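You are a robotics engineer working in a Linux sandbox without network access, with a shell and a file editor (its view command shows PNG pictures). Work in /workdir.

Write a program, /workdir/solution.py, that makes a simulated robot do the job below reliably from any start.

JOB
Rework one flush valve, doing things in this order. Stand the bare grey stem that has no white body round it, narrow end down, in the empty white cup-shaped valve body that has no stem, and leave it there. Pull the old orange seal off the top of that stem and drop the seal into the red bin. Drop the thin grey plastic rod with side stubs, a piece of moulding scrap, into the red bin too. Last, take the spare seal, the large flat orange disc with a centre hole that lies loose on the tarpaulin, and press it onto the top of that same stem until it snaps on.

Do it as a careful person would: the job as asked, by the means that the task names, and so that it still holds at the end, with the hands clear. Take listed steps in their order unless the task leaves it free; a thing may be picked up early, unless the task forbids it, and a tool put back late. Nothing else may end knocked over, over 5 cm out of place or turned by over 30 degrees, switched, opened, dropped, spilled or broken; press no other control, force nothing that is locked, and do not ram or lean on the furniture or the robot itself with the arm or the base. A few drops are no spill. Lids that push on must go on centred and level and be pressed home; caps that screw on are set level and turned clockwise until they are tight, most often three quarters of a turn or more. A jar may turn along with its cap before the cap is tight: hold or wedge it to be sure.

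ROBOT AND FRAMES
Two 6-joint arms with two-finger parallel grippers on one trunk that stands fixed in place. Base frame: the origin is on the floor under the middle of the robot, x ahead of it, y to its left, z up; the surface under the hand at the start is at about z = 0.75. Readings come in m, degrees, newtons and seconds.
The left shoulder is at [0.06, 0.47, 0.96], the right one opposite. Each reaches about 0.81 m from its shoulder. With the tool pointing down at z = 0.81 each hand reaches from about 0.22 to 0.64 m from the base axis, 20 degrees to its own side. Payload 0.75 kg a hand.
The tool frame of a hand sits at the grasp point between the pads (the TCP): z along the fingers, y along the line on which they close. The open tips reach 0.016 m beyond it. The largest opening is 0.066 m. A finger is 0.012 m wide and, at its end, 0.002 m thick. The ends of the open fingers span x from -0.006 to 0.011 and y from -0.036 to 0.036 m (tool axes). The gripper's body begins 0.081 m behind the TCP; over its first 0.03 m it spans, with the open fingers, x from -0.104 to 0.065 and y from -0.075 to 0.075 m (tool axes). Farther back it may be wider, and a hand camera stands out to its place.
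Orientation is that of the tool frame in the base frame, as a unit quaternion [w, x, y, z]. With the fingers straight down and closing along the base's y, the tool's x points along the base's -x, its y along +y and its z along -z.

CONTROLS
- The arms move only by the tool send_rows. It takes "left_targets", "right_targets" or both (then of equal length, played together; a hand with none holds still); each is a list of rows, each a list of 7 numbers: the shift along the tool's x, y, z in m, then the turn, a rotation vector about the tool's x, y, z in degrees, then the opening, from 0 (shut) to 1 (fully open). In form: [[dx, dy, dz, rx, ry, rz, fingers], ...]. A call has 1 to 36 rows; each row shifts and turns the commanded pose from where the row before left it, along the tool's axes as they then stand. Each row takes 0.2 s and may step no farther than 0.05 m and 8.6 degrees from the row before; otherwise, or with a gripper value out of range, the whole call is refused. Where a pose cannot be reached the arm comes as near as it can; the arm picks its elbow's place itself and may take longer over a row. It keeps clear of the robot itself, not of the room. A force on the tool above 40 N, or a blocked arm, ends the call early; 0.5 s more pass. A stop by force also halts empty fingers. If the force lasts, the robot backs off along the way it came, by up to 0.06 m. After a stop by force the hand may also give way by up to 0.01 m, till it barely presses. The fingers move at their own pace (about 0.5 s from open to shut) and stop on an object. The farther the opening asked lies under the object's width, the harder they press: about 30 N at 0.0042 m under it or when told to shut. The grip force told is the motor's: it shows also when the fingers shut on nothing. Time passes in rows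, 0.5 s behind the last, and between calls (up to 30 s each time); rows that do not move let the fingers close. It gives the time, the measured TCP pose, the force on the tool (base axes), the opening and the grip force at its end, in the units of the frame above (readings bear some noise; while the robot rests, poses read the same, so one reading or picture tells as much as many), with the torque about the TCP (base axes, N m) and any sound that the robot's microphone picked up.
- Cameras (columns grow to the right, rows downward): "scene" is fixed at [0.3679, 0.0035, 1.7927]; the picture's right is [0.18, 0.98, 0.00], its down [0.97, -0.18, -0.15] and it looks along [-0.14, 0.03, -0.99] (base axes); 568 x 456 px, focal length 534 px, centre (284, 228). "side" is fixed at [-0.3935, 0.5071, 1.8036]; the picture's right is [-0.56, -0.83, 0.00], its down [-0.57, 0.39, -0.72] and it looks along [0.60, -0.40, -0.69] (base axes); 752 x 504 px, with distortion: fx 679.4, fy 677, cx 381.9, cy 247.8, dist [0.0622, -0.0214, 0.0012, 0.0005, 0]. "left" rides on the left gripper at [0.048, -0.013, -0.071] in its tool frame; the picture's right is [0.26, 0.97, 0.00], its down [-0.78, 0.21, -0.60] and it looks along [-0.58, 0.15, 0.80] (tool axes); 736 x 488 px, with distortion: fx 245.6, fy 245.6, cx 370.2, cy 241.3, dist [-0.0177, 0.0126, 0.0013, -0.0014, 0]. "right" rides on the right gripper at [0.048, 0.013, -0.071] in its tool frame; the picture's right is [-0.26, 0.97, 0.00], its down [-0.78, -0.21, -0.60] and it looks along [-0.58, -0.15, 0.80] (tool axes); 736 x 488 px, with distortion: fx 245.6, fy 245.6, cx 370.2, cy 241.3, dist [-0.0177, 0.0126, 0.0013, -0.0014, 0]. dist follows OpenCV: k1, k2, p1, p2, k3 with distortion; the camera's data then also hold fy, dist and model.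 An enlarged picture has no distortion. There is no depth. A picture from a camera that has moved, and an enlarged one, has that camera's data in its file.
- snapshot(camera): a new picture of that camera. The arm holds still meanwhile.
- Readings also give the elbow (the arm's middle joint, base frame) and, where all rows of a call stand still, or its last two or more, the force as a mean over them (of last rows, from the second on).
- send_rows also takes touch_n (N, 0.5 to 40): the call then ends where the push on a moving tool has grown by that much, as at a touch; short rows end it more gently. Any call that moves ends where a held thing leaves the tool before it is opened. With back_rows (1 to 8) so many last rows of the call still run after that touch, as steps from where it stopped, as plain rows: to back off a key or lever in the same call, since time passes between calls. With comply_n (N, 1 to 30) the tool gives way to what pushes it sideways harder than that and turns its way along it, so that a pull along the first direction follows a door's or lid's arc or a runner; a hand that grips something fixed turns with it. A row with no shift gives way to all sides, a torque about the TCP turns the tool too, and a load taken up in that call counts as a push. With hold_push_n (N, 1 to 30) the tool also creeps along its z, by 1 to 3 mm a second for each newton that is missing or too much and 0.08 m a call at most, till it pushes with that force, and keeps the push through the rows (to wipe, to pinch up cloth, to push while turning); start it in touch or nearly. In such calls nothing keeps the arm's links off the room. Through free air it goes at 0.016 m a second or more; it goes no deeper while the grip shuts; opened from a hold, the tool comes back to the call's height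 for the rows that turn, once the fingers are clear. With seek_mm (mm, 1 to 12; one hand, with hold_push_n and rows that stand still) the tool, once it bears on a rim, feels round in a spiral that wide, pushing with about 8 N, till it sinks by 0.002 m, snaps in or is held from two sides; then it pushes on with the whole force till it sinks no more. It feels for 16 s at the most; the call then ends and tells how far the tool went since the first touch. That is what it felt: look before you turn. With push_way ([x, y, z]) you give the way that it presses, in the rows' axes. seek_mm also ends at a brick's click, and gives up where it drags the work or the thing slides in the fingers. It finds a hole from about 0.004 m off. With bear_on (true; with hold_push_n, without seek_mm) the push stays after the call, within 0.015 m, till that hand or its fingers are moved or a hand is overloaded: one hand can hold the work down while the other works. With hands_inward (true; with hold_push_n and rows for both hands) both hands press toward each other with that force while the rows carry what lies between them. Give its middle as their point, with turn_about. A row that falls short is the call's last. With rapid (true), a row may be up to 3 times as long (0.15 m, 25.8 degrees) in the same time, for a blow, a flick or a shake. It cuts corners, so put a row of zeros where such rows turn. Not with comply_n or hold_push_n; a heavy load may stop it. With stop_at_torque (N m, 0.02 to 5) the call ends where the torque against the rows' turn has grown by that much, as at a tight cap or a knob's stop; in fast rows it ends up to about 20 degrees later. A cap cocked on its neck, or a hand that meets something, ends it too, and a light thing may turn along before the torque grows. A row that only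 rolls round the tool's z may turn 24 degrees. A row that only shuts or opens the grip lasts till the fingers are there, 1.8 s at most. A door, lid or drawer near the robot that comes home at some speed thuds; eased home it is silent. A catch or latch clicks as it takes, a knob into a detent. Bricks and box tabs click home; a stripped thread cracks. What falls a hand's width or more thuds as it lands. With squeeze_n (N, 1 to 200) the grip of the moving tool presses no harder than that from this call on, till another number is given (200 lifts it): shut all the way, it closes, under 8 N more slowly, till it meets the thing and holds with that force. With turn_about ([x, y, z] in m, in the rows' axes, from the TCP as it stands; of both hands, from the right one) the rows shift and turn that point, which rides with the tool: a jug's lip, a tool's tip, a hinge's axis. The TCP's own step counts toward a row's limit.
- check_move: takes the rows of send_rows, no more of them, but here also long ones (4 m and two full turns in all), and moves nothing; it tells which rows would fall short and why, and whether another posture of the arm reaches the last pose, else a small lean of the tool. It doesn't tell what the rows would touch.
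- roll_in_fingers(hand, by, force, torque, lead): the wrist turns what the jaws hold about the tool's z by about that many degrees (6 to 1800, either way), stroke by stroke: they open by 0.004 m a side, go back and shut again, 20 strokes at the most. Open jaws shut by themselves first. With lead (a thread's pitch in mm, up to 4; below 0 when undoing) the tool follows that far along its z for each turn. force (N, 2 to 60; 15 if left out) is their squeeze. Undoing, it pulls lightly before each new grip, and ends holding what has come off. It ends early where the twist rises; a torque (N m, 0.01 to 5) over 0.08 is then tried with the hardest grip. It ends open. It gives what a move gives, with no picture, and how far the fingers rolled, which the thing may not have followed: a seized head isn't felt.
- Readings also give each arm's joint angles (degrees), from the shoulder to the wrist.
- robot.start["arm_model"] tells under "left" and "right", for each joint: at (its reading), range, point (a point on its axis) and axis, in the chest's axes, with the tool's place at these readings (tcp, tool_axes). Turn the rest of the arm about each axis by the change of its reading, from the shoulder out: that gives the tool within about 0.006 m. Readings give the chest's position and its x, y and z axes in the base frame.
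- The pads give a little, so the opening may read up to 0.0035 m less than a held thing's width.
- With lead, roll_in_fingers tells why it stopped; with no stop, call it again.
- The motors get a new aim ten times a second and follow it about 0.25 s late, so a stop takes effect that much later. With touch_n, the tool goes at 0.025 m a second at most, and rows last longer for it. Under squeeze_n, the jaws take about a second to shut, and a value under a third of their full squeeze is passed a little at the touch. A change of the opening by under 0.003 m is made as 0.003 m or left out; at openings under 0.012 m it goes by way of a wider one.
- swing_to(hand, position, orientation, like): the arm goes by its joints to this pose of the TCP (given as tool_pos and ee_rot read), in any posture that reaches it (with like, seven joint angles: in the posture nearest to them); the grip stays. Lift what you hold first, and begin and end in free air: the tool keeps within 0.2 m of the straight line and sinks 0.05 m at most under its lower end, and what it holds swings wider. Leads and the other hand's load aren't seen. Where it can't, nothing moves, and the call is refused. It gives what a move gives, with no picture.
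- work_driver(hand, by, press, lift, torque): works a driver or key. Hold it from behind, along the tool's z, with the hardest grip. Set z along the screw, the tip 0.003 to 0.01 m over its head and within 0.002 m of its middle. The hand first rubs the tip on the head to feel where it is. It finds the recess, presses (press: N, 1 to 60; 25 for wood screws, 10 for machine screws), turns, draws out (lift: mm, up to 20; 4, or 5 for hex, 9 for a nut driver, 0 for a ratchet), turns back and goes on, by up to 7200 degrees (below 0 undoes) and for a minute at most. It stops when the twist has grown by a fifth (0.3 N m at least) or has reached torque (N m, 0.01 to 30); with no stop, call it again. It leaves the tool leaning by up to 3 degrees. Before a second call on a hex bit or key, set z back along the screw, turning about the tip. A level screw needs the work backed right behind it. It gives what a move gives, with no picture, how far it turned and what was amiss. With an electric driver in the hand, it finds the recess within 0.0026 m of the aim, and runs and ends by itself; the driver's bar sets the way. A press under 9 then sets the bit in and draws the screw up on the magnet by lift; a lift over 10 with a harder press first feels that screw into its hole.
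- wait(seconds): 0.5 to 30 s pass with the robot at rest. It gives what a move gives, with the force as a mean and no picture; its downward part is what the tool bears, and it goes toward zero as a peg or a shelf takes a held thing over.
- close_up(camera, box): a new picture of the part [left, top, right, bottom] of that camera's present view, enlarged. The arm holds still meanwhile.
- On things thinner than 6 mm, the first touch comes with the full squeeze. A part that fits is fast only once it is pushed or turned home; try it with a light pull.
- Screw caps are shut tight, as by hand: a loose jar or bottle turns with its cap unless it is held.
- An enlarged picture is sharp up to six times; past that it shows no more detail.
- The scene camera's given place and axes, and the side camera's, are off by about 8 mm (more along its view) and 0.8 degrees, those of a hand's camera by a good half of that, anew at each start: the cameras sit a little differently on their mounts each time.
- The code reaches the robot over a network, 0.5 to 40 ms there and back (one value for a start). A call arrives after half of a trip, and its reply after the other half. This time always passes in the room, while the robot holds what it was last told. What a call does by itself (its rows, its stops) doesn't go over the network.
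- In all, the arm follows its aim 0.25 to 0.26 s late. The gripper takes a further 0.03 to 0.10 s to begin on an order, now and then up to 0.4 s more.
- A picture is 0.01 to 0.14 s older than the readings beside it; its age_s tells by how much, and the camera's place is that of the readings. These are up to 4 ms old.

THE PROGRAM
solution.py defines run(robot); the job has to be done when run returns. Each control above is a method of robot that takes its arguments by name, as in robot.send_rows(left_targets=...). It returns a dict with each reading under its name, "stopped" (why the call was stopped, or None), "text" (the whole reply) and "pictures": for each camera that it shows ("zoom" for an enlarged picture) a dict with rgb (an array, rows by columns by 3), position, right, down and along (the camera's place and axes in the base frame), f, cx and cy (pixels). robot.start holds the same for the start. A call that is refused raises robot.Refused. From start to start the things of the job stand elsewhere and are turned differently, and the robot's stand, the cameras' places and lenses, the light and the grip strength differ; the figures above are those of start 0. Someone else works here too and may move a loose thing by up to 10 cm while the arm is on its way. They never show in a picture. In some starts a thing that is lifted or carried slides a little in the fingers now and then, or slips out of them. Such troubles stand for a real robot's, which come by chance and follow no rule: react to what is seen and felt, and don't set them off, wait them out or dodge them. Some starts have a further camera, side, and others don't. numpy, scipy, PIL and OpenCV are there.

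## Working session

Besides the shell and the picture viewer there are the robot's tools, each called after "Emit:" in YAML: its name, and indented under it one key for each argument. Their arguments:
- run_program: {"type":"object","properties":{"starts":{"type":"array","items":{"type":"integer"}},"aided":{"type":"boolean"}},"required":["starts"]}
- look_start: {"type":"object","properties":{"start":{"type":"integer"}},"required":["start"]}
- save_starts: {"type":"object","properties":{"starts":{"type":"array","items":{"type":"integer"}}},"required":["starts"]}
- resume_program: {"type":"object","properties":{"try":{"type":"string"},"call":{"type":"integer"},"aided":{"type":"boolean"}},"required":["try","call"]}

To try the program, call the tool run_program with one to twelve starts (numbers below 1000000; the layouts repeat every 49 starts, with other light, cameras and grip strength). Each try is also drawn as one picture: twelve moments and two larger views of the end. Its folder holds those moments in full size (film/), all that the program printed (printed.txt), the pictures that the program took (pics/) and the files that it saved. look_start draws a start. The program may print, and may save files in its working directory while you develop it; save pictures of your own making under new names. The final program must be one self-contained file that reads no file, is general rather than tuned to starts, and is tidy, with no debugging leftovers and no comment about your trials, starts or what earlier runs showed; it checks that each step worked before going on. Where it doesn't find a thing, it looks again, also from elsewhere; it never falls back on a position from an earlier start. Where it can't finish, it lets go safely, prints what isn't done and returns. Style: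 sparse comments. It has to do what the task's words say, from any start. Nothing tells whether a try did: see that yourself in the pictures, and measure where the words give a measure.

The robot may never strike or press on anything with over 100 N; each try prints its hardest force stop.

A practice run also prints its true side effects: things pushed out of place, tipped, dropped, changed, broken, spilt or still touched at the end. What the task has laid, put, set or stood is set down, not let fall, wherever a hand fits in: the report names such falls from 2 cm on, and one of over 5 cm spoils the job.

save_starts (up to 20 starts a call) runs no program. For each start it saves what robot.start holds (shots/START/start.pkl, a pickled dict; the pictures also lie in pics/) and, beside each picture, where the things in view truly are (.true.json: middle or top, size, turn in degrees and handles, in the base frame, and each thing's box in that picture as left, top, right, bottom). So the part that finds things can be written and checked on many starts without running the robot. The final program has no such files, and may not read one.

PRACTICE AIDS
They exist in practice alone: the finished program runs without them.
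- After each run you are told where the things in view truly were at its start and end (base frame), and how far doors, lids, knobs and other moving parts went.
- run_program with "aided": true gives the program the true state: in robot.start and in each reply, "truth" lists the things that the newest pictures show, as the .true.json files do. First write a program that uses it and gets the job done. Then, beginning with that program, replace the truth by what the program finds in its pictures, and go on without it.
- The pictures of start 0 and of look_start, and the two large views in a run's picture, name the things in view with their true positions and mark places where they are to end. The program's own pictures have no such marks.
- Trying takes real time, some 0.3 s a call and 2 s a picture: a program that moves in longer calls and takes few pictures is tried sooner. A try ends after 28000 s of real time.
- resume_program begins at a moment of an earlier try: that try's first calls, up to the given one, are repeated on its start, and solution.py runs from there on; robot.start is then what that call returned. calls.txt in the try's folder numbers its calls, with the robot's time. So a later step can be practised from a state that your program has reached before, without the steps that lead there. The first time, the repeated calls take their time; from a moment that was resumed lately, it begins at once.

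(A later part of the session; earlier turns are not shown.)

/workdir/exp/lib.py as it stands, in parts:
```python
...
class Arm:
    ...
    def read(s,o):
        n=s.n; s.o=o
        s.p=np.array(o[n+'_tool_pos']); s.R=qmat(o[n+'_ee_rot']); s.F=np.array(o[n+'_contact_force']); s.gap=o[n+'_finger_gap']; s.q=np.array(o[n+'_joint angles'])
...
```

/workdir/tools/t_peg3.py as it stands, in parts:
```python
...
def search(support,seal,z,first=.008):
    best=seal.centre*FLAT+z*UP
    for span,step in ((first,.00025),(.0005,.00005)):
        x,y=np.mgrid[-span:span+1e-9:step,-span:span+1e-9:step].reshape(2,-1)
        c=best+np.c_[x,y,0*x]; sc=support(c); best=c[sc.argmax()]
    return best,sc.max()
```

Emit:
run_program:
  starts: [1212,1213,1214,1215,1216,1217,1218,1219,1222,1223,1248,1254]

```text
start 1212: the program ran to its end; ended at 407 s after 464 calls; force stops 0; side effects: none; picture: runs/072_start1212/film.png
truly, at the start (base frame, m): pull-out valve stem middle [0.43, 0.08, 0.869], turned -90.0 degrees; take-apart flush valve middle [0.35, 0.22, 0.809], turned -90.0 degrees; orange seal middle [0.43, 0.08, 0.985], turned -90.0 degrees; reject bin middle [0.32, -0.17, 0.812], turned 0.0 degrees; plastic sprue middle [0.357, 0.139, 0.753], turned 170.0 degrees; spare seal middle [0.5, 0.2, 0.752], turned -90.0 degrees; rubber washer middle [0.527, -0.113, 0.79], turned 25.0 degrees; rubber washer middle [0.507, -0.136, 0.778], turned 122.0 degrees; rubber washer middle [0.538, -0.105, 0.789], turned 144.0 degrees; rubber washer middle [0.514, -0.142, 0.778], turned 87.0 degrees; rubber washer middle [0.521, -0.152, 0.779], turned 82.0 degrees; rubber washer middle [0.527, -0.161, 0.779], turned -179.0 degrees; rubber washer middle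 [0.536, -0.173, 0.778], turned -121.0 degrees; rubber washer middle [0.589, -0.134, 0.806], turned -51.0 degrees; rubber washer middle [0.562, -0.139, 0.774], turned -118.0 degrees; rubber washer middle [0.548, -0.183, 0.776], turned -64.0 degrees
truly, at the end (base frame, m): pull-out valve stem middle [0.348, 0.224, 0.869], turned -86.0 degrees; take-apart flush valve middle [0.347, 0.223, 0.809], turned -97.0 degrees; orange seal middle [0.309, -0.133, 0.756], turned -106.0 degrees; reject bin middle [0.32, -0.17, 0.812], turned 0.0 degrees; plastic sprue middle [0.328, -0.227, 0.757], turned -127.0 degrees; spare seal middle [0.348, 0.224, 0.985], turned -144.0 degrees; finished flush valve middle [0.428, 0.627, 0.809], turned -170.0 degrees; valve stem middle [0.423, 0.621, 0.807], slid to 0.0015 (shut 0.0, open -0.032); rubber washer middle [0.43, 0.744, 0.87], turned -111.0 degrees; valve base middle [0.433, 0.742, 0.872], turned -111.0 degrees; valve base middle [0.547, -0.347, 0.784], turned 131.0 degrees
truly, parts that move: valve stem slides from 0 (shut) to -32 (open) mm: 1.5 at the start, 0.4 to 1.5 on the way, 1.5 at the end
Done.
Done.

start 1213: the program ran to its end; ended at 432 s after 510 calls; force stops 0; side effects: none; picture: runs/072_start1213/film.png
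truly, at the start (base frame, m): pull-out valve stem middle [0.53, 0.08, 0.869], turned -90.0 degrees; take-apart flush valve middle [0.45, 0.22, 0.809], turned -90.0 degrees; orange seal middle [0.53, 0.08, 0.985], turned -90.0 degrees; reject bin middle [0.42, -0.17, 0.812], turned 0.0 degrees; plastic sprue middle [0.302, 0.066, 0.753], turned -68.0 degrees
truly, at the end (base frame, m): pull-out valve stem middle [0.453, 0.218, 0.869], turned -83.0 degrees; take-apart flush valve middle [0.453, 0.218, 0.809], turned -94.0 degrees; orange seal middle [0.434, -0.172, 0.756], turned -103.0 degrees; reject bin middle [0.42, -0.17, 0.812], turned 0.0 degrees; plastic sprue middle [0.376, -0.149, 0.757], turned -53.0 degrees; spare seal middle [0.453, 0.218, 0.985], turned -51.0 degrees; finished flush valve middle [0.528, 0.627, 0.809], turned -170.0 degrees; valve stem middle [0.523, 0.621, 0.807], slid to 0.0015 (shut 0.0, open -0.032)
truly, parts that move: valve stem slides from 0 (shut) to -32 (open) mm: 1.5 at the start, 0.4 to 1.5 on the way, 1.5 at the end
Done.
Done.

start 1214: the program ran to its end; ended at 444 s after 547 calls; force stops 0; side effects: none; picture: runs/072_start1214/film.png
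truly, at the start (base frame, m): pull-out valve stem middle [0.43, 0.08, 0.869], turned -90.0 degrees; take-apart flush valve middle [0.35, 0.22, 0.809], turned -90.0 degrees; orange seal middle [0.43, 0.08, 0.985], turned -90.0 degrees; reject bin middle [0.32, -0.17, 0.812], turned 0.0 degrees; plastic sprue middle [0.333, 0.087, 0.753], turned -31.0 degrees; spare seal middle [0.5, 0.2, 0.752], turned -90.0 degrees; rubber washer middle [0.527, -0.113, 0.79], turned 25.0 degrees; rubber washer middle [0.507, -0.136, 0.778], turned 122.0 degrees; rubber washer middle [0.538, -0.105, 0.789], turned 144.0 degrees; rubber washer middle [0.514, -0.142, 0.778], turned 87.0 degrees; rubber washer middle [0.521, -0.152, 0.779], turned 82.0 degrees; rubber washer middle [0.527, -0.161, 0.779], turned -179.0 degrees; rubber washer middle [0.536, -0.173, 0.778], turned -121.0 degrees; rubber washer middle [0.589, -0.134, 0.806], turned -51.0 degrees; rubber washer middle [0.562, -0.139, 0.774], turned -118.0 degrees; rubber washer middle [0.548, -0.183, 0.776], turned -64.0 degrees
truly, at the end (base frame, m): pull-out valve stem middle [0.348, 0.216, 0.869], turned -83.0 degrees; take-apart flush valve middle [0.347, 0.217, 0.809], turned -95.0 degrees; orange seal middle [0.301, -0.144, 0.756], turned -109.0 degrees; reject bin middle [0.32, -0.17, 0.812], turned 0.0 degrees; plastic sprue middle [0.325, -0.2, 0.759], turned -67.0 degrees; spare seal middle [0.348, 0.216, 0.985], turned -99.0 degrees; finished flush valve middle [0.428, 0.627, 0.809], turned -170.0 degrees; valve stem middle [0.423, 0.621, 0.807], slid to 0.0015 (shut 0.0, open -0.032); rubber washer middle [0.43, 0.744, 0.87], turned -111.0 degrees; valve base middle [0.433, 0.742, 0.872], turned -111.0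 degrees; valve base middle [0.482, 0.697, 0.837], turned -170.0 degrees; valve base middle [0.547, -0.347, 0.784], turned 131.0 degrees
truly, parts that move: valve stem slides from 0 (shut) to -32 (open) mm: 1.5 at the start, 0.4 to 1.5 on the way, 1.5 at the end
Done.
Done.

start 1215: the program ran to its end; ended at 482 s after 597 calls; force stops 0; side effects: none; picture: runs/072_start1215/film.png
truly, at the start (base frame, m): pull-out valve stem middle [0.43, 0.13, 0.869], turned -90.0 degrees; take-apart flush valve middle [0.35, 0.27, 0.809], turned -90.0 degrees; orange seal middle [0.43, 0.13, 0.985], turned -90.0 degrees; reject bin middle [0.32, -0.12, 0.812], turned 0.0 degrees; plastic sprue middle [0.323, 0.103, 0.753], turned 142.0 degrees; spare seal middle [0.5, 0.25, 0.752], turned -90.0 degrees; rubber washer middle [0.507, -0.086, 0.778], turned 122.0 degrees; rubber washer middle [0.527, -0.063, 0.79], turned 25.0 degrees; rubber washer middle [0.514, -0.092, 0.778], turned 87.0 degrees; rubber washer middle [0.538, -0.054, 0.789], turned 144.0 degrees; rubber washer middle [0.521, -0.102, 0.779], turned 82.0 degrees; rubber washer middle [0.527, -0.11, 0.779], turned -179.0 degrees; rubber washer middle [0.536, -0.123, 0.778], turned -121.0 degrees; rubber washer middle [0.589, -0.084, 0.806], turned -51.0 degrees; rubber washer middle [0.548, -0.133, 0.776], turned -64.0 degrees; rubber washer middle [0.562, -0.089, 0.774], turned -118.0 degrees
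truly, at the end (base frame, m): pull-out valve stem middle [0.349, 0.275, 0.869], turned -84.0 degrees; take-apart flush valve middle [0.349, 0.276, 0.809], turned -95.0 degrees; orange seal middle [0.322, -0.09, 0.756], turned -101.0 degrees; reject bin middle [0.32, -0.12, 0.812], turned 0.0 degrees; plastic sprue middle [0.316, -0.092, 0.761], turned 114.0 degrees; spare seal middle [0.349, 0.275, 0.985], turned -97.0 degrees; finished flush valve middle [0.428, 0.677, 0.809], turned -170.0 degrees; valve stem middle [0.423, 0.671, 0.807], slid to 0.0015 (shut 0.0, open -0.032)
truly, parts that move: valve stem slides from 0 (shut) to -32 (open) mm: 1.5 at the start, 1.5 to 1.5 on the way, 1.5 at the end
Done.
Done.

start 1216: the program ran to its end; ended at 402 s after 467 calls; force stops 0; side effects: none; picture: runs/072_start1216/film.png
truly, at the start (base frame, m): pull-out valve stem middle [0.43, 0.08, 0.869], turned -90.0 degrees; take-apart flush valve middle [0.35, 0.22, 0.809], turned -90.0 degrees; orange seal middle [0.43, 0.08, 0.985], turned -90.0 degrees; reject bin middle [0.32, -0.17, 0.812], turned 0.0 degrees; plastic sprue middle [0.316, 0.036, 0.753], turned 27.0 degrees; rubber washer middle [0.507, -0.136, 0.778], turned 122.0 degrees; rubber washer middle [0.527, -0.113, 0.79], turned 25.0 degrees; rubber washer middle [0.514, -0.142, 0.778], turned 87.0 degrees; rubber washer middle [0.538, -0.105, 0.789], turned 144.0 degrees; rubber washer middle [0.521, -0.152, 0.779], turned 82.0 degrees; rubber washer middle [0.527, -0.161, 0.779], turned -179.0 degrees; rubber washer middle [0.536, -0.173, 0.778], turned -121.0 degrees; rubber washer middle [0.589, -0.134, 0.806], turned -51.0 degrees; rubber washer middle [0.548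, -0.183, 0.776], turned -64.0 degrees; rubber washer middle [0.562, -0.139, 0.774], turned -118.0 degrees; spare seal middle [0.5, 0.2, 0.752], turned -90.0 degrees
truly, at the end (base frame, m): pull-out valve stem middle [0.347, 0.22, 0.869], turned -85.0 degrees; take-apart flush valve middle [0.348, 0.22, 0.809], turned -96.0 degrees; orange seal middle [0.306, -0.126, 0.756], turned -107.0 degrees; reject bin middle [0.32, -0.17, 0.812], turned 0.0 degrees; plastic sprue middle [0.283, -0.185, 0.757], turned -50.0 degrees; spare seal middle [0.347, 0.22, 0.985], turned -134.0 degrees; finished flush valve middle [0.428, 0.627, 0.809], turned -170.0 degrees; valve stem middle [0.423, 0.621, 0.807], slid to 0.0015 (shut 0.0, open -0.032); valve base middle [0.433, 0.742, 0.872], turned -111.0 degrees; valve base middle [0.547, -0.347, 0.784], turned 131.0 degrees
truly, parts that move: valve stem slides from 0 (shut) to -32 (open) mm: 1.5 at the start, 0.4 to 1.5 on the way, 1.5 at the end
Done.
Done.

start 1217: the program ran to its end; ended at 445 s after 532 calls; force stops 0; side effects: none; picture: runs/072_start1217/film.png
truly, at the start (base frame, m): pull-out valve stem middle [0.43, 0.08, 0.869], turned -90.0 degrees; take-apart flush valve middle [0.35, 0.22, 0.809], turned -90.0 degrees; orange seal middle [0.43, 0.08, 0.985], turned -90.0 degrees; reject bin middle [0.32, -0.17, 0.812], turned 0.0 degrees; plastic sprue middle [0.297, 0.023, 0.753], turned 140.0 degrees; rubber washer middle [0.527, -0.113, 0.79], turned 25.0 degrees; rubber washer middle [0.507, -0.136, 0.778], turned 122.0 degrees; spare seal middle [0.5, 0.2, 0.752], turned -90.0 degrees; rubber washer middle [0.538, -0.105, 0.789], turned 144.0 degrees; rubber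 washer middle [0.514, -0.142, 0.778], turned 87.0 degrees; rubber washer middle [0.521, -0.152, 0.779], turned 82.0 degrees; rubber washer middle [0.527, -0.161, 0.779], turned -179.0 degrees; rubber washer middle [0.536, -0.173, 0.778], turned -121.0 degrees; rubber washer middle [0.589, -0.134, 0.806], turned -51.0 degrees; rubber washer middle [0.562, -0.139, 0.774], turned -118.0 degrees; rubber washer middle [0.548, -0.183, 0.776], turned -64.0 degrees
truly, at the end (base frame, m): pull-out valve stem middle [0.35, 0.226, 0.869], turned -83.0 degrees; take-apart flush valve middle [0.349, 0.226, 0.809], turned -94.0 degrees; orange seal middle [0.304, -0.134, 0.756], turned -107.0 degrees; reject bin middle [0.32, -0.17, 0.812], turned 0.0 degrees; plastic sprue middle [0.302, -0.136, 0.761], turned 111.0 degrees; spare seal middle [0.35, 0.226, 0.985], turned -159.0 degrees; finished flush valve middle [0.428, 0.627, 0.809], turned -170.0 degrees; valve stem middle [0.423, 0.621, 0.807], slid to 0.0015 (shut 0.0, open -0.032); rubber washer middle [0.43, 0.744, 0.87], turned -111.0 degrees; valve base middle [0.433, 0.742, 0.872], turned -111.0 degrees; valve base middle [0.482, 0.697, 0.837], turned -170.0 degrees; valve base middle [0.547, -0.347, 0.784], turned 131.0 degrees
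truly, parts that move: valve stem slides from 0 (shut) to -32 (open) mm: 1.5 at the start, 0.4 to 1.5 on the way, 1.5 at the end
Done.
Done.

start 1218: the program ran to its end; ended at 537 s after 676 calls; force stops 0; side effects: none; picture: runs/072_start1218/film.png
truly, at the start (base frame, m): pull-out valve stem middle [0.43, 0.08, 0.869], turned -90.0 degrees; take-apart flush valve middle [0.35, 0.22, 0.809], turned -90.0 degrees; orange seal middle [0.43, 0.08, 0.985], turned -90.0 degrees; reject bin middle [0.32, -0.17, 0.812], turned 0.0 degrees; plastic sprue middle [0.339, 0.13, 0.753], turned -143.0 degrees; spare seal middle [0.5, 0.2, 0.752], turned -90.0 degrees; rubber washer middle [0.527, -0.113, 0.79], turned 25.0 degrees; rubber washer middle [0.507, -0.136, 0.778], turned 122.0 degrees; rubber washer middle [0.514, -0.142, 0.778], turned 87.0 degrees; rubber washer middle [0.538, -0.104, 0.789], turned 144.0 degrees; rubber washer middle [0.521, -0.152, 0.779], turned 82.0 degrees; rubber washer middle [0.527, -0.16, 0.779], turned -179.0 degrees; rubber washer middle [0.536, -0.173, 0.778], turned -121.0 degrees; rubber washer middle [0.589, -0.134, 0.806], turned -51.0 degrees; rubber washer middle [0.548, -0.183, 0.776], turned -64.0 degrees; rubber washer middle [0.562, -0.139, 0.774], turned -118.0 degrees
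truly, at the end (base frame, m): pull-out valve stem middle [0.354, 0.22, 0.869], turned -85.0 degrees; take-apart flush valve middle [0.354, 0.22, 0.809], turned -96.0 degrees; orange seal middle [0.311, -0.119, 0.756], turned -107.0 degrees; reject bin middle [0.32, -0.17, 0.813], turned 0.0 degrees; plastic sprue middle [0.317, -0.107, 0.761], turned 118.0 degrees; spare seal middle [0.354, 0.22, 0.985], turned -160.0 degrees; finished flush valve middle [0.428, 0.627, 0.809], turned -170.0 degrees; valve stem middle [0.423, 0.621, 0.807], slid to 0.0015 (shut 0.0, open -0.032); rubber washer middle [0.43, 0.744, 0.87], turned -111.0 degrees; valve base middle [0.433, 0.743, 0.872], turned -111.0 degrees; valve base middle [0.482, 0.698, 0.837], turned -170.0 degrees; rubber washer middle [0.48, 0.695, 0.836], turned -170.0 degrees; valve base middle [0.547, -0.347, 0.784], turned 131.0 degrees
truly, parts that move: valve stem slides from 0 (shut) to -32 (open) mm: 1.5 at the start, 0.4 to 1.5 on the way, 1.5 at the end
Done.
Done.

start 1219: the program ran to its end; ended at 370 s after 416 calls; force stops 0; side effects: none; picture: runs/072_start1219/film.png
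truly, at the start (base frame, m): pull-out valve stem middle [0.43, 0.08, 0.869], turned -90.0 degrees; take-apart flush valve middle [0.35, 0.22, 0.809], turned -90.0 degrees; orange seal middle [0.43, 0.08, 0.985], turned -90.0 degrees; reject bin middle [0.32, -0.17, 0.812], turned 0.0 degrees; plastic sprue middle [0.267, 0.067, 0.753], turned -45.0 degrees; spare seal middle [0.5, 0.2, 0.752], turned -90.0 degrees; rubber washer middle [0.527, -0.113, 0.79], turned 25.0 degrees; rubber washer middle [0.507, -0.136, 0.778], turned 122.0 degrees; rubber washer middle [0.514, -0.142, 0.778], turned 87.0 degrees; rubber washer middle [0.538, -0.104, 0.789], turned 144.0 degrees; rubber washer middle [0.521, -0.152, 0.779], turned 82.0 degrees; rubber washer middle [0.527, -0.16, 0.779], turned -179.0 degrees; rubber washer middle [0.536, -0.173, 0.778], turned -121.0 degrees; rubber washer middle [0.589, -0.134, 0.806], turned -51.0 degrees; rubber washer middle [0.548, -0.183, 0.776], turned -64.0 degrees; rubber washer middle [0.562, -0.139, 0.774], turned -118.0 degrees
truly, at the end (base frame, m): pull-out valve stem middle [0.342, 0.22, 0.869], turned -84.0 degrees; take-apart flush valve middle [0.343, 0.22, 0.809], turned -96.0 degrees; orange seal middle [0.303, -0.158, 0.756], turned -109.0 degrees; reject bin middle [0.32, -0.17, 0.812], turned 0.0 degrees; plastic sprue middle [0.294, -0.16, 0.761], turned 103.0 degrees; spare seal middle [0.342, 0.22, 0.985], turned -143.0 degrees; finished flush valve middle [0.428, 0.627, 0.809], turned -170.0 degrees; valve stem middle [0.423, 0.621, 0.807], slid to 0.0015 (shut 0.0, open -0.032); rubber washer middle [0.43, 0.744, 0.87], turned -111.0 degrees; valve base middle [0.433, 0.743, 0.872], turned -111.0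 degrees; valve base middle [0.482, 0.698, 0.837], turned -170.0 degrees; valve base middle [0.547, -0.347, 0.784], turned 131.0 degrees
truly, parts that move: valve stem slides from 0 (shut) to -32 (open) mm: 1.5 at the start, 0.4 to 1.5 on the way, 1.5 at the end
Done.
Done.

start 1222: the program ran to its end; ended at 364 s after 419 calls; force stops 0; side effects: none; picture: runs/072_start1222/film.png
truly, at the start (base frame, m): pull-out valve stem middle [0.43, 0.08, 0.869], turned -90.0 degrees; take-apart flush valve middle [0.35, 0.22, 0.809], turned -90.0 degrees; orange seal middle [0.43, 0.08, 0.985], turned -90.0 degrees; reject bin middle [0.32, -0.17, 0.812], turned 0.0 degrees; plastic sprue middle [0.325, 0.112, 0.753], turned 118.0 degrees; spare seal middle [0.5, 0.2, 0.752], turned -90.0 degrees; rubber washer middle [0.527, -0.113, 0.79], turned 25.0 degrees; rubber washer middle [0.507, -0.136, 0.778], turned 122.0 degrees; rubber washer middle [0.538, -0.104, 0.789], turned 144.0 degrees; rubber washer middle [0.514, -0.142, 0.778], turned 87.0 degrees; rubber washer middle [0.521, -0.152, 0.779], turned 82.0 degrees; rubber washer middle [0.527, -0.16, 0.779], turned -179.0 degrees; rubber washer middle [0.536, -0.173, 0.778], turned -121.0 degrees; rubber washer middle [0.589, -0.134, 0.806], turned -51.0 degrees; rubber washer middle [0.562, -0.139, 0.774], turned -118.0 degrees; rubber washer middle [0.548, -0.183, 0.776], turned -64.0 degrees
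truly, at the end (base frame, m): pull-out valve stem middle [0.34, 0.219, 0.869], turned -86.0 degrees; take-apart flush valve middle [0.341, 0.219, 0.809], turned -97.0 degrees; orange seal middle [0.312, -0.139, 0.756], turned -110.0 degrees; reject bin middle [0.32, -0.17, 0.812], turned 0.0 degrees; plastic sprue middle [0.345, -0.099, 0.757], turned 136.0 degrees; spare seal middle [0.34, 0.219, 0.985], turned -99.0 degrees; finished flush valve middle [0.428, 0.627, 0.809], turned -170.0 degrees; valve stem middle [0.423, 0.621, 0.807], slid to 0.0015 (shut 0.0, open -0.032); rubber washer middle [0.43, 0.744, 0.87], turned -111.0 degrees; valve base middle [0.433, 0.743, 0.872], turned -111.0 degrees; valve base middle [0.482, 0.698, 0.837], turned -170.0 degrees; valve base middle [0.547, -0.347, 0.784], turned 131.0 degrees
truly, parts that move: valve stem slides from 0 (shut) to -32 (open) mm: 1.5 at the start, 0.4 to 1.5 on the way, 1.5 at the end
Done.
Done.

start 1223: the program ran to its end; ended at 345 s after 375 calls; force stops 0; side effects: none; picture: runs/072_start1223/film.png
truly, at the start (base frame, m): pull-out valve stem middle [0.48, 0.03, 0.869], turned -90.0 degrees; take-apart flush valve middle [0.4, 0.17, 0.809], turned -90.0 degrees; orange seal middle [0.48, 0.03, 0.985], turned -90.0 degrees; reject bin middle [0.37, -0.22, 0.812], turned 0.0 degrees; plastic sprue middle [0.319, 0.043, 0.753], turned -55.0 degrees; spare seal middle [0.55, 0.15, 0.752], turned -90.0 degrees; rubber washer middle [0.577, -0.163, 0.79], turned 25.0 degrees; rubber washer middle [0.557, -0.186, 0.778], turned 122.0 degrees; rubber washer middle [0.588, -0.155, 0.789], turned 144.0 degrees; rubber washer middle [0.564, -0.192, 0.778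], turned 87.0 degrees
truly, at the end (base frame, m): pull-out valve stem middle [0.403, 0.171, 0.869], turned -82.0 degrees; take-apart flush valve middle [0.403, 0.171, 0.809], turned -91.0 degrees; orange seal middle [0.357, -0.213, 0.756], turned -109.0 degrees; reject bin middle [0.37, -0.22, 0.812], turned 0.0 degrees; plastic sprue middle [0.373, -0.252, 0.76], turned -50.0 degrees; spare seal middle [0.403, 0.171, 0.985], turned -51.0 degrees; finished flush valve middle [0.478, 0.577, 0.809], turned -170.0 degrees; valve stem middle [0.473, 0.571, 0.807], slid to 0.0015 (shut 0.0, open -0.032); rubber washer middle [0.48, 0.694, 0.87], turned -111.0 degrees; valve base middle [0.483, 0.692, 0.872], turned -111.0 degrees; valve base middle [0.532, 0.647, 0.837], turned -170.0 degrees; rubber washer middle [0.53, 0.644, 0.836], turned -170.0 degrees; valve stem middle [0.398, 0.735, 0.827], slid to -0.0023 (shut 0.0, open -0.032); finished flush valve middle [0.408, 0.73, 0.832], turned -111.0 degrees
truly, parts that move: valve stem slides from 0 (shut) to -32 (open) mm: 1.5 at the start, -2.3 to 1.5 on the way, -2.3 at the end
Done.
Done.

start 1248: the program ran to its end; ended at 466 s after 559 calls; force stops 0; side effects: none; picture: runs/072_start1248/film.png
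truly, at the start (base frame, m): pull-out valve stem middle [0.53, 0.08, 0.869], turned -90.0 degrees; take-apart flush valve middle [0.45, 0.22, 0.809], turned -90.0 degrees; orange seal middle [0.53, 0.08, 0.985], turned -90.0 degrees; reject bin middle [0.42, -0.17, 0.812], turned 0.0 degrees; plastic sprue middle [0.297, 0.027, 0.753], turned 70.0 degrees
truly, at the end (base frame, m): pull-out valve stem middle [0.435, 0.221, 0.869], turned -84.0 degrees; take-apart flush valve middle [0.435, 0.22, 0.809], turned -96.0 degrees; orange seal middle [0.413, -0.135, 0.756], turned -105.0 degrees; reject bin middle [0.42, -0.17, 0.812], turned 0.0 degrees; plastic sprue middle [0.443, -0.214, 0.757], turned -81.0 degrees; spare seal middle [0.435, 0.221, 0.985], turned -38.0 degrees; finished flush valve middle [0.528, 0.627, 0.809], turned -170.0 degrees; valve stem middle [0.523, 0.621, 0.807], slid to 0.0015 (shut 0.0, open -0.032)
truly, parts that move: valve stem slides from 0 (shut) to -32 (open) mm: 1.5 at the start, 0.4 to 1.5 on the way, 1.5 at the end
Done.
Done.

start 1254: the program ran to its end; ended at 371 s after 431 calls; force stops 0; side effects: none; picture: runs/072_start1254/film.png
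truly, at the start (base frame, m): pull-out valve stem middle [0.43, 0.08, 0.869], turned -90.0 degrees; take-apart flush valve middle [0.35, 0.22, 0.809], turned -90.0 degrees; orange seal middle [0.43, 0.08, 0.985], turned -90.0 degrees; reject bin middle [0.32, -0.17, 0.812], turned 0.0 degrees; plastic sprue middle [0.301, 0.049, 0.753], turned -39.0 degrees; rubber washer middle [0.527, -0.113, 0.79], turned 25.0 degrees; rubber washer middle [0.507, -0.136, 0.778], turned 122.0 degrees; rubber washer middle [0.538, -0.104, 0.789], turned 144.0 degrees; rubber washer middle [0.514, -0.142, 0.778], turned 87.0 degrees; rubber washer middle [0.521, -0.152, 0.779], turned 82.0 degrees; rubber washer middle [0.527, -0.16, 0.779], turned -179.0 degrees; rubber washer middle [0.536, -0.173, 0.778], turned -121.0 degrees; rubber washer middle [0.589, -0.134, 0.806], turned -51.0 degrees; rubber washer middle [0.562, -0.139, 0.774], turned -118.0 degrees; rubber washer middle [0.548, -0.183, 0.776], turned -64.0 degrees; rubber washer middle [0.562, -0.101, 0.753], turned -99.0 degrees
truly, at the end (base frame, m): pull-out valve stem middle [0.355, 0.225, 0.869], turned -83.0 degrees; take-apart flush valve middle [0.355, 0.225, 0.809], turned -95.0 degrees; orange seal middle [0.303, -0.13, 0.756], turned -106.0 degrees; reject bin middle [0.32, -0.17, 0.812], turned 0.0 degrees; plastic sprue middle [0.342, -0.125, 0.757], turned -98.0 degrees; spare seal middle [0.355, 0.225, 0.985], turned -24.0 degrees; finished flush valve middle [0.428, 0.627, 0.809], turned -170.0 degrees; valve stem middle [0.423, 0.621, 0.807], slid to 0.0015 (shut 0.0, open -0.032); rubber washer middle [0.43, 0.744, 0.87], turned -111.0 degrees; valve base middle [0.433, 0.743, 0.872], turned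 -111.0 degrees; valve base middle [0.482, 0.698, 0.837], turned -170.0 degrees; rubber washer middle [0.48, 0.695, 0.836], turned -170.0 degrees; valve base middle [0.547, -0.347, 0.784], turned 131.0 degrees
truly, parts that move: valve stem slides from 0 (shut) to -32 (open) mm: 1.5 at the start, 0.4 to 1.5 on the way, 1.5 at the end
Done.
Done.
```

```bash
cd /workdir && for d in runs/072_start*; do echo "$d troubles: $(grep -c Trouble $d/printed.txt) | bears in spare: $(awk '/== bin_sprue/{f=1} f&&/ bear /{n++} END{print n}' $d/printed.txt)"; grep Trouble $d/printed.txt | cut -c1-140; done; grep "^==\|== " runs/072_start1218/printed.txt | cut -c1-100
```

```text
runs/072_start1212 troubles: 0 | bears in spare: 
runs/072_start1213 troubles: 0 | bears in spare: 
runs/072_start1214 troubles: 0 | bears in spare: 
runs/072_start1215 troubles: 0 | bears in spare: 
runs/072_start1216 troubles: 0 | bears in spare: 
runs/072_start1217 troubles: 0 | bears in spare: 
runs/072_start1218 troubles: 0 | bears in spare: 
runs/072_start1219 troubles: 0 | bears in spare: 
runs/072_start1222 troubles: 0 | bears in spare: 
runs/072_start1223 troubles: 0 | bears in spare: 
runs/072_start1248 troubles: 0 | bears in spare: 
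runs/072_start1254 troubles: 0 | bears in spare: 
```

View /workdir/runs/072_start1218/film.png

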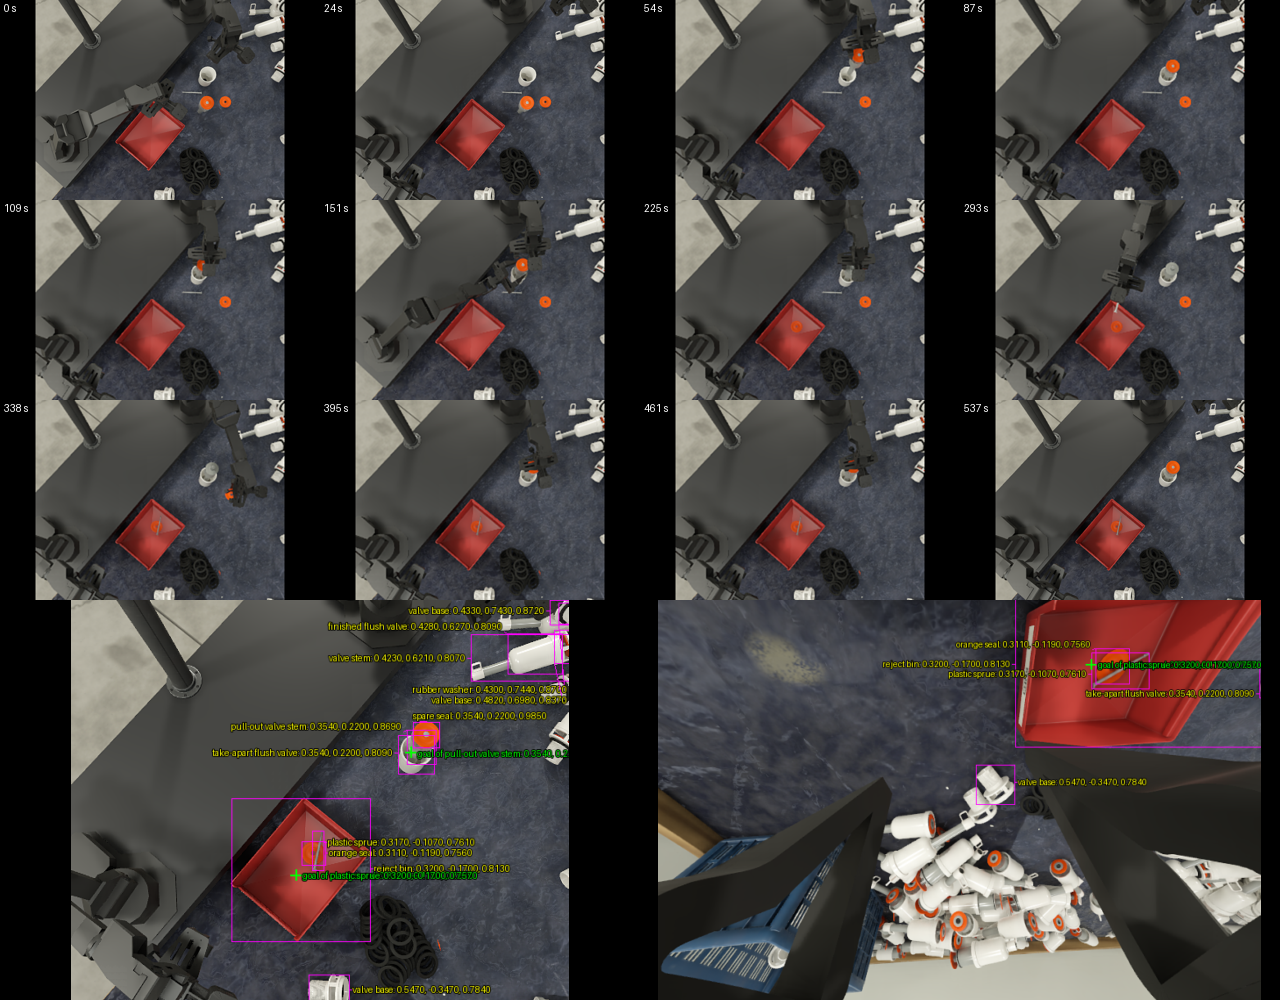

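```bash
cd /workdir && ls runs/072_start1218 | head -20; wc runs/072_start1218/*.txt; cat tv.sh; sed -n 60,119p src/z_debug.py
```

```text
calls.txt
film
film.png
pics
printed.txt
solution.py
state_bin_seal.txt
state_bin_sprue.txt
state_fit_spare.txt
state_prepare.txt
state_pull_seal.txt
state_slide_home.txt
state_stand_stem.txt
trace.txt
  676  2704 14529 runs/072_start1218/calls.txt
    2     2    12 runs/072_start1218/printed.txt
    1     5  9292 runs/072_start1218/state_bin_seal.txt
    1     5  9541 runs/072_start1218/state_bin_sprue.txt
    1     5  9957 runs/072_start1218/state_fit_spare.txt
    1     5  6498 runs/072_start1218/state_prepare.txt
    1     5  9321 runs/072_start1218/state_pull_seal.txt
    1     5  9314 runs/072_start1218/state_slide_home.txt
    1     5  7377 runs/072_start1218/state_stand_stem.txt
  305  4471 22718 runs/072_start1218/trace.txt
  990  7212 98559 total
#!/bin/bash
# ./tv.sh run t0 t1 [grep -v pattern]
awk -v a=$2 -v b=$3 '$1+0>0{t=$1+0} t>=a && t<=b' /workdir/runs/$1/trace.txt | grep -v "${4:-nudge\|ease\|vantage}" | sed 's/ *truth/  truth/; s/ old\[[^]]*\]\/[0-9]*//; s/ rod\[.*//; s/; the commanded pose.*//; s/  */ /g' | cut -c1-150
import pickle, base64, zlib
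CAMS = []
class Counted:
    def __init__(s, robot, n=0): s._r, s.n, s.start, s.Refused = robot, n, robot.start, robot.Refused
    def __getattr__(s, k):
        f = getattr(s._r, k)
        def g(**a):
            s.n += 1
            return f(**a)
        return g
def _state(job):
    def hand(h):
        d = {k: v for k, v in vars(h).items() if k != "link"}
        d["picture"] = dict(d["picture"], rgb=np.zeros(d["picture"]["rgb"].shape, "u1"))
        return d
    d = {k: hand(v) if isinstance(v, Hand) else v for k, v in vars(job).items() if k != "link"}
    if d["held"]: d["held"] = SimpleNamespace(**dict(vars(d["held"]), part=pname(d["held"].part)))
    d["readings"] = {k: v for k, v in job.link.readings.items() if k != "pictures"}
    return d
STEPS = ["prepare", "stand_stem", "pull_seal", "bin_seal", "slide_home", "bin_sprue", "fit_spare"]
def _save(job, name, file):
    open(f"state_{file}.txt", "w").write(f"RESUME = ({name!r}, {job.link.robot.n}, {base64.b64encode(zlib.compress(pickle.dumps(_state(job))))!r})\n")
DONE = []
def checkpoint(name):
    def after(job, r, *a, **k):
        if name == "slide_home" and job.snapped: return
        CAMS[:] = job.cameras; DONE[:] = [name]
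        print(f"== {name} done at call {job.link.robot.n}, {job.link.readings['time']:.0f} s")
        _save(job, name, name)
    wrap(Job, name, after)
for _n in STEPS: checkpoint(_n)
wrap(Job, "recover", lambda job, r: _save(job, DONE[0], f"call{job.link.robot.n}"))
if "RESUME" in globals():
    DONE[:] = [RESUME[0]]
    def _init(job, robot):
        d = pickle.loads(zlib.decompress(base64.b64decode(RESUME[2])))
        job.link = Link(robot); job.link.readings = d.pop("readings")
        for k in ("left", "right"):
            h = Hand.__new__(Hand); vars(h).update(d[k], link=job.link); d[k] = h
        vars(job).update(d); job.taken = set(job.taken); job.fell = getattr(job, 'fell', False); job.held and setattr(job.held, 'part', globals()[getattr(job.held, 'part', 'SEAL')]); CAMS[:] = job.cameras
    Job.__init__ = _init
    def _once(name):
        f = getattr(Job, name)
        def g(s): setattr(Job, name, f)
        setattr(Job, name, g)
    for _n in STEPS[:STEPS.index(RESUME[0]) + 1]: _once(_n)
_run = run
def run(robot):
    import sys, traceback, builtins
    class Tee:
        def __init__(s): s.f = open("trace.txt", "w"); s.last = []
        def write(s, t): s.f.write(t); s.f.flush(); s.last.append(t)
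        def flush(s): pass
    out, sys.stdout = sys.stdout, Tee()
    try: _run(Counted(robot, RESUME[1] if 'RESUME' in globals() else 0))
    except BaseException: print(traceback.format_exc())
    finally:
        t, sys.stdout = sys.stdout, out
        L = "".join(t.last).strip().split("\n")
        print("\n".join([l for l in L if l.startswith(("Trouble", "Not", "Done"))] + L[-1:])[-900:])
```

```bash
cd /workdir && for d in runs/072_start* runs/065_start*; do echo "$d troubles: $(grep -c Trouble $d/trace.txt) | bears in spare: $(awk '/== bin_sprue/{f=1} f&&/ bear /{n++} END{print n-1}' $d/trace.txt)"; done; ./tv.sh 072_start1218 360 470 "ease\|vantage\|nudge\|locate" | cut -c1-130 | head -80
```

```text
runs/072_start1212 troubles: 0 | bears in spare: 1
runs/072_start1213 troubles: 0 | bears in spare: 1
runs/072_start1214 troubles: 0 | bears in spare: 7
runs/072_start1215 troubles: 0 | bears in spare: 10
runs/072_start1216 troubles: 0 | bears in spare: 1
runs/072_start1217 troubles: 0 | bears in spare: 5
runs/072_start1218 troubles: 0 | bears in spare: 12
runs/072_start1219 troubles: 0 | bears in spare: 2
runs/072_start1222 troubles: 0 | bears in spare: 1
runs/072_start1223 troubles: 0 | bears in spare: 1
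runs/072_start1248 troubles: 0 | bears in spare: 1
runs/072_start1254 troubles: 0 | bears in spare: 1
runs/065_start1196 troubles: 0 | bears in spare: 6
runs/065_start1197 troubles: 0 | bears in spare: 12
runs/065_start1198 troubles: 0 | bears in spare: 3
runs/065_start1200 troubles: 0 | bears in spare: 16
runs/065_start1202 troubles: 0 | bears in spare: 7
runs/065_start1204 troubles: 0 | bears in spare: 5
runs/065_start1205 troubles: 0 | bears in spare: 10
runs/065_start1206 troubles: 0 | bears in spare: 2
runs/065_start1207 troubles: 1 | bears in spare: 10
runs/065_start1208 troubles: 2 | bears in spare: 7
runs/065_start1209 troubles: 0 | bears in spare: 2
runs/065_start1211 troubles: 0 | bears in spare: 1
 362.8 L bear at [ 0.6 0.2 -1.9] free 4 F [11. -9.3 11.7] off [ -2.2 0. -13.7]
 peg [ 0.8 -6.4 -3.2]
 370.9 L track [0.3553 0.2275 1.0074] err [ 0.5 0.1 -0.8] off [ 1.3 -1.6 -12. ] F [-11.2 8.9 -6. ]
 peg [ 0.6 -5. -6. ]
 374.8 L bear at [ 1.4 -1.6 0.4] free 4 F [ 4.1 -3.9 12.4] off [ -1.8 -1.5 -19.7]
 peg [-0.1 1. -3.2]
 388.1 L track [0.357 0.2214 1.0077] err [0.2 0.2 0.4] off [ 0. -3.3 -5. ] F [-3.7 3.1 -6.7]
 peg [-0.2 0. -7. ]
 395.5 L bear at [ 0.4 -0.4 -0.5] free 4 F [ 2.7 -3.5 14.2] off [ -0.7 -0.1 -20.7]
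 peg [-0.5 1.1 -3.2]
 407.3 L track [0.3574 0.2208 1.0073] err [ 0.2 0.5 -0.3] off [-2.2 -1.9 -6.3] F [ 4.1 -1.6 -2.4]
 peg [-0.8 0.8 -6.4]
 412.6 L bear at [ 0.1 -0.2 0.3] free 4 F [ 5.2 -4.6 11.6] off [ -1.4 0.1 -17.4]
 peg [-0.3 0.8 -3.2]
 424.6 L track [0.3575 0.2215 1.0076] err [ 0.3 0.1 -0.9] off [-0.2 -1.6 -8.7] F [ 1.5 -2.8 0. ]
 peg [-0.8 0.8 -5.8]
 427.7 L bear at [ 0.9 -0.3 -0.1] free 4 F [ 12.7 -10. 11.6] off [ -2.8 -0.5 -14. ]
 peg [-1.8 0.7 -3.2]
 433.0 L track [0.3569 0.222 1.0075] err [-0.6 0.3 -0.1] off [ 0.2 -3.3 -13.4] F [-11.6 10.8 -6.3]
 peg [ 0.2 3.5 -6.7]
 435.4 L bear at [ 0.8 -0.7 0.1] free 4 F [11.2 -8.8 13.8] off [ -1.7 0.7 -16.1]
 peg [-0. -1.8 -3.2]
 440.0 L track [0.3565 0.2247 1.0076] err [0.3 0.2 0.2] off [ 0.9 -2.6 -13.3] F [-10.9 10.5 -6.6]
 peg [ 0. -2.7 -7. ]
 444.0 L bear at [ 3.1 -2.4 -0.1] free 4 F [ 4.8 -4.1 14.6] off [ -2.8 -0.5 -19.5]
 peg [-1.5 2.1 -3.2]
 449.9 L track [0.3561 0.2221 1.0075] err [ 0.5 -0.1 0.9] off [-2.2 -0.5 -3.8] F [11.2 -9.8 1.7]
 peg [ 0.2 0. -7.6]
 458.2 L bear at [ 0.6 0. -0.2] free 4 F [-0.5 1.5 11.6] off [ -1.5 -0.4 -21.2]
 peg [ 0.5 1.6 -3.2]
 466.4 L track [0.3567 0.2221 1.0073] err [ 0.1 -0.4 -0.5] off [-2. 0.8 -2.2] F [ 6.6 -5.8 -3. ]
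 peg [-0.2 2.1 -6.3]
```

```bash
cd /workdir && python3 - <<'E'
import glob,re,numpy as np
for d in sorted(glob.glob('runs/064_*')+glob.glob('runs/065_*')+glob.glob('runs/072_*')):
    try: L=open(d+'/trace.txt').read().split('\n')
    except: continue
    g={}
    big=[]
    for l in L:
        if ' glance ' in l:
            for n,v in re.findall(r'([a-z ]+)\[([^\]]*)\]',l.split('glance')[1]):
                g.setdefault(n.strip(),[]).append(np.array(v.split(),float))
        m=re.search(r'^\s*([\d.]+) (\w) (locate (\w+)|sprue) \[[^\]]*\] d \[([^\]]*)\]',l)
        if m:
            v=np.array(m.group(5).split(),float)
            if np.hypot(*v[:2])>25: big.append(f"{m.group(1)}{m.group(2)}{m.group(4) or 'rod'}:{np.hypot(*v[:2]):.0f}")
    print(d[5:],{k:int(1000*np.ptp(np.array(v)[:,:2],axis=0).max()) for k,v in g.items() if len(v)>1 and np.ptp(np.array(v)[:,:2],axis=0).max()>0.004},big)
E
```

```text
064_start1182 {'cup': 6} []
064_start1183 {} ['15.7LCUP:34', '20.2LSEAL:26', '231.2Lrod:36']
064_start1186 {} ['276.0Lrod:30']
064_start1187 {} []
064_start1188 {'spare': 45} ['16.8LCUP:26', '160.2Lrod:27']
064_start1190 {} ['259.1Lrod:43']
064_start1192 {} ['19.8LCUP:32', '291.6Lrod:42']
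064_start1193 {} []
064_start1194 {} ['126.1RSEAL_FROM_BELOW:25']
064_start1199 {'spare': 34} []
064_start1203 {} []
064_start1210 {} ['122.7RSEAL_FROM_BELOW:58', '155.9RSEAL_FROM_BELOW:50', '256.4Lrod:30']
065_start1196 {} ['108.1RSEAL_FROM_BELOW:27']
065_start1197 {} []
065_start1198 {} []
065_start1200 {} ['161.8RSEAL_FROM_BELOW:28']
065_start1202 {} ['13.6LCUP:31', '20.7LSEAL:28', '265.7Lrod:37']
065_start1204 {} ['259.9Lrod:37']
065_start1205 {'bin': 69} ['118.5RSEAL_FROM_BELOW:29']
065_start1206 {} []
065_start1207 {} []
065_start1208 {'spare': 132} []
065_start1209 {} []
065_start1211 {} []
072_start1212 {} []
072_start1213 {} []
072_start1214 {} []
072_start1215 {} ['132.5RSEAL_FROM_BELOW:58']
072_start1216 {} []
072_start1217 {} []
072_start1218 {} []
072_start1219 {} []
072_start1222 {} []
072_start1223 {} ['108.4RSEAL_FROM_BELOW:25', '191.8Lrod:38']
072_start1248 {} ['318.6Lrod:26']
072_start1254 {} ['123.7RSEAL_FROM_BELOW:27']
```

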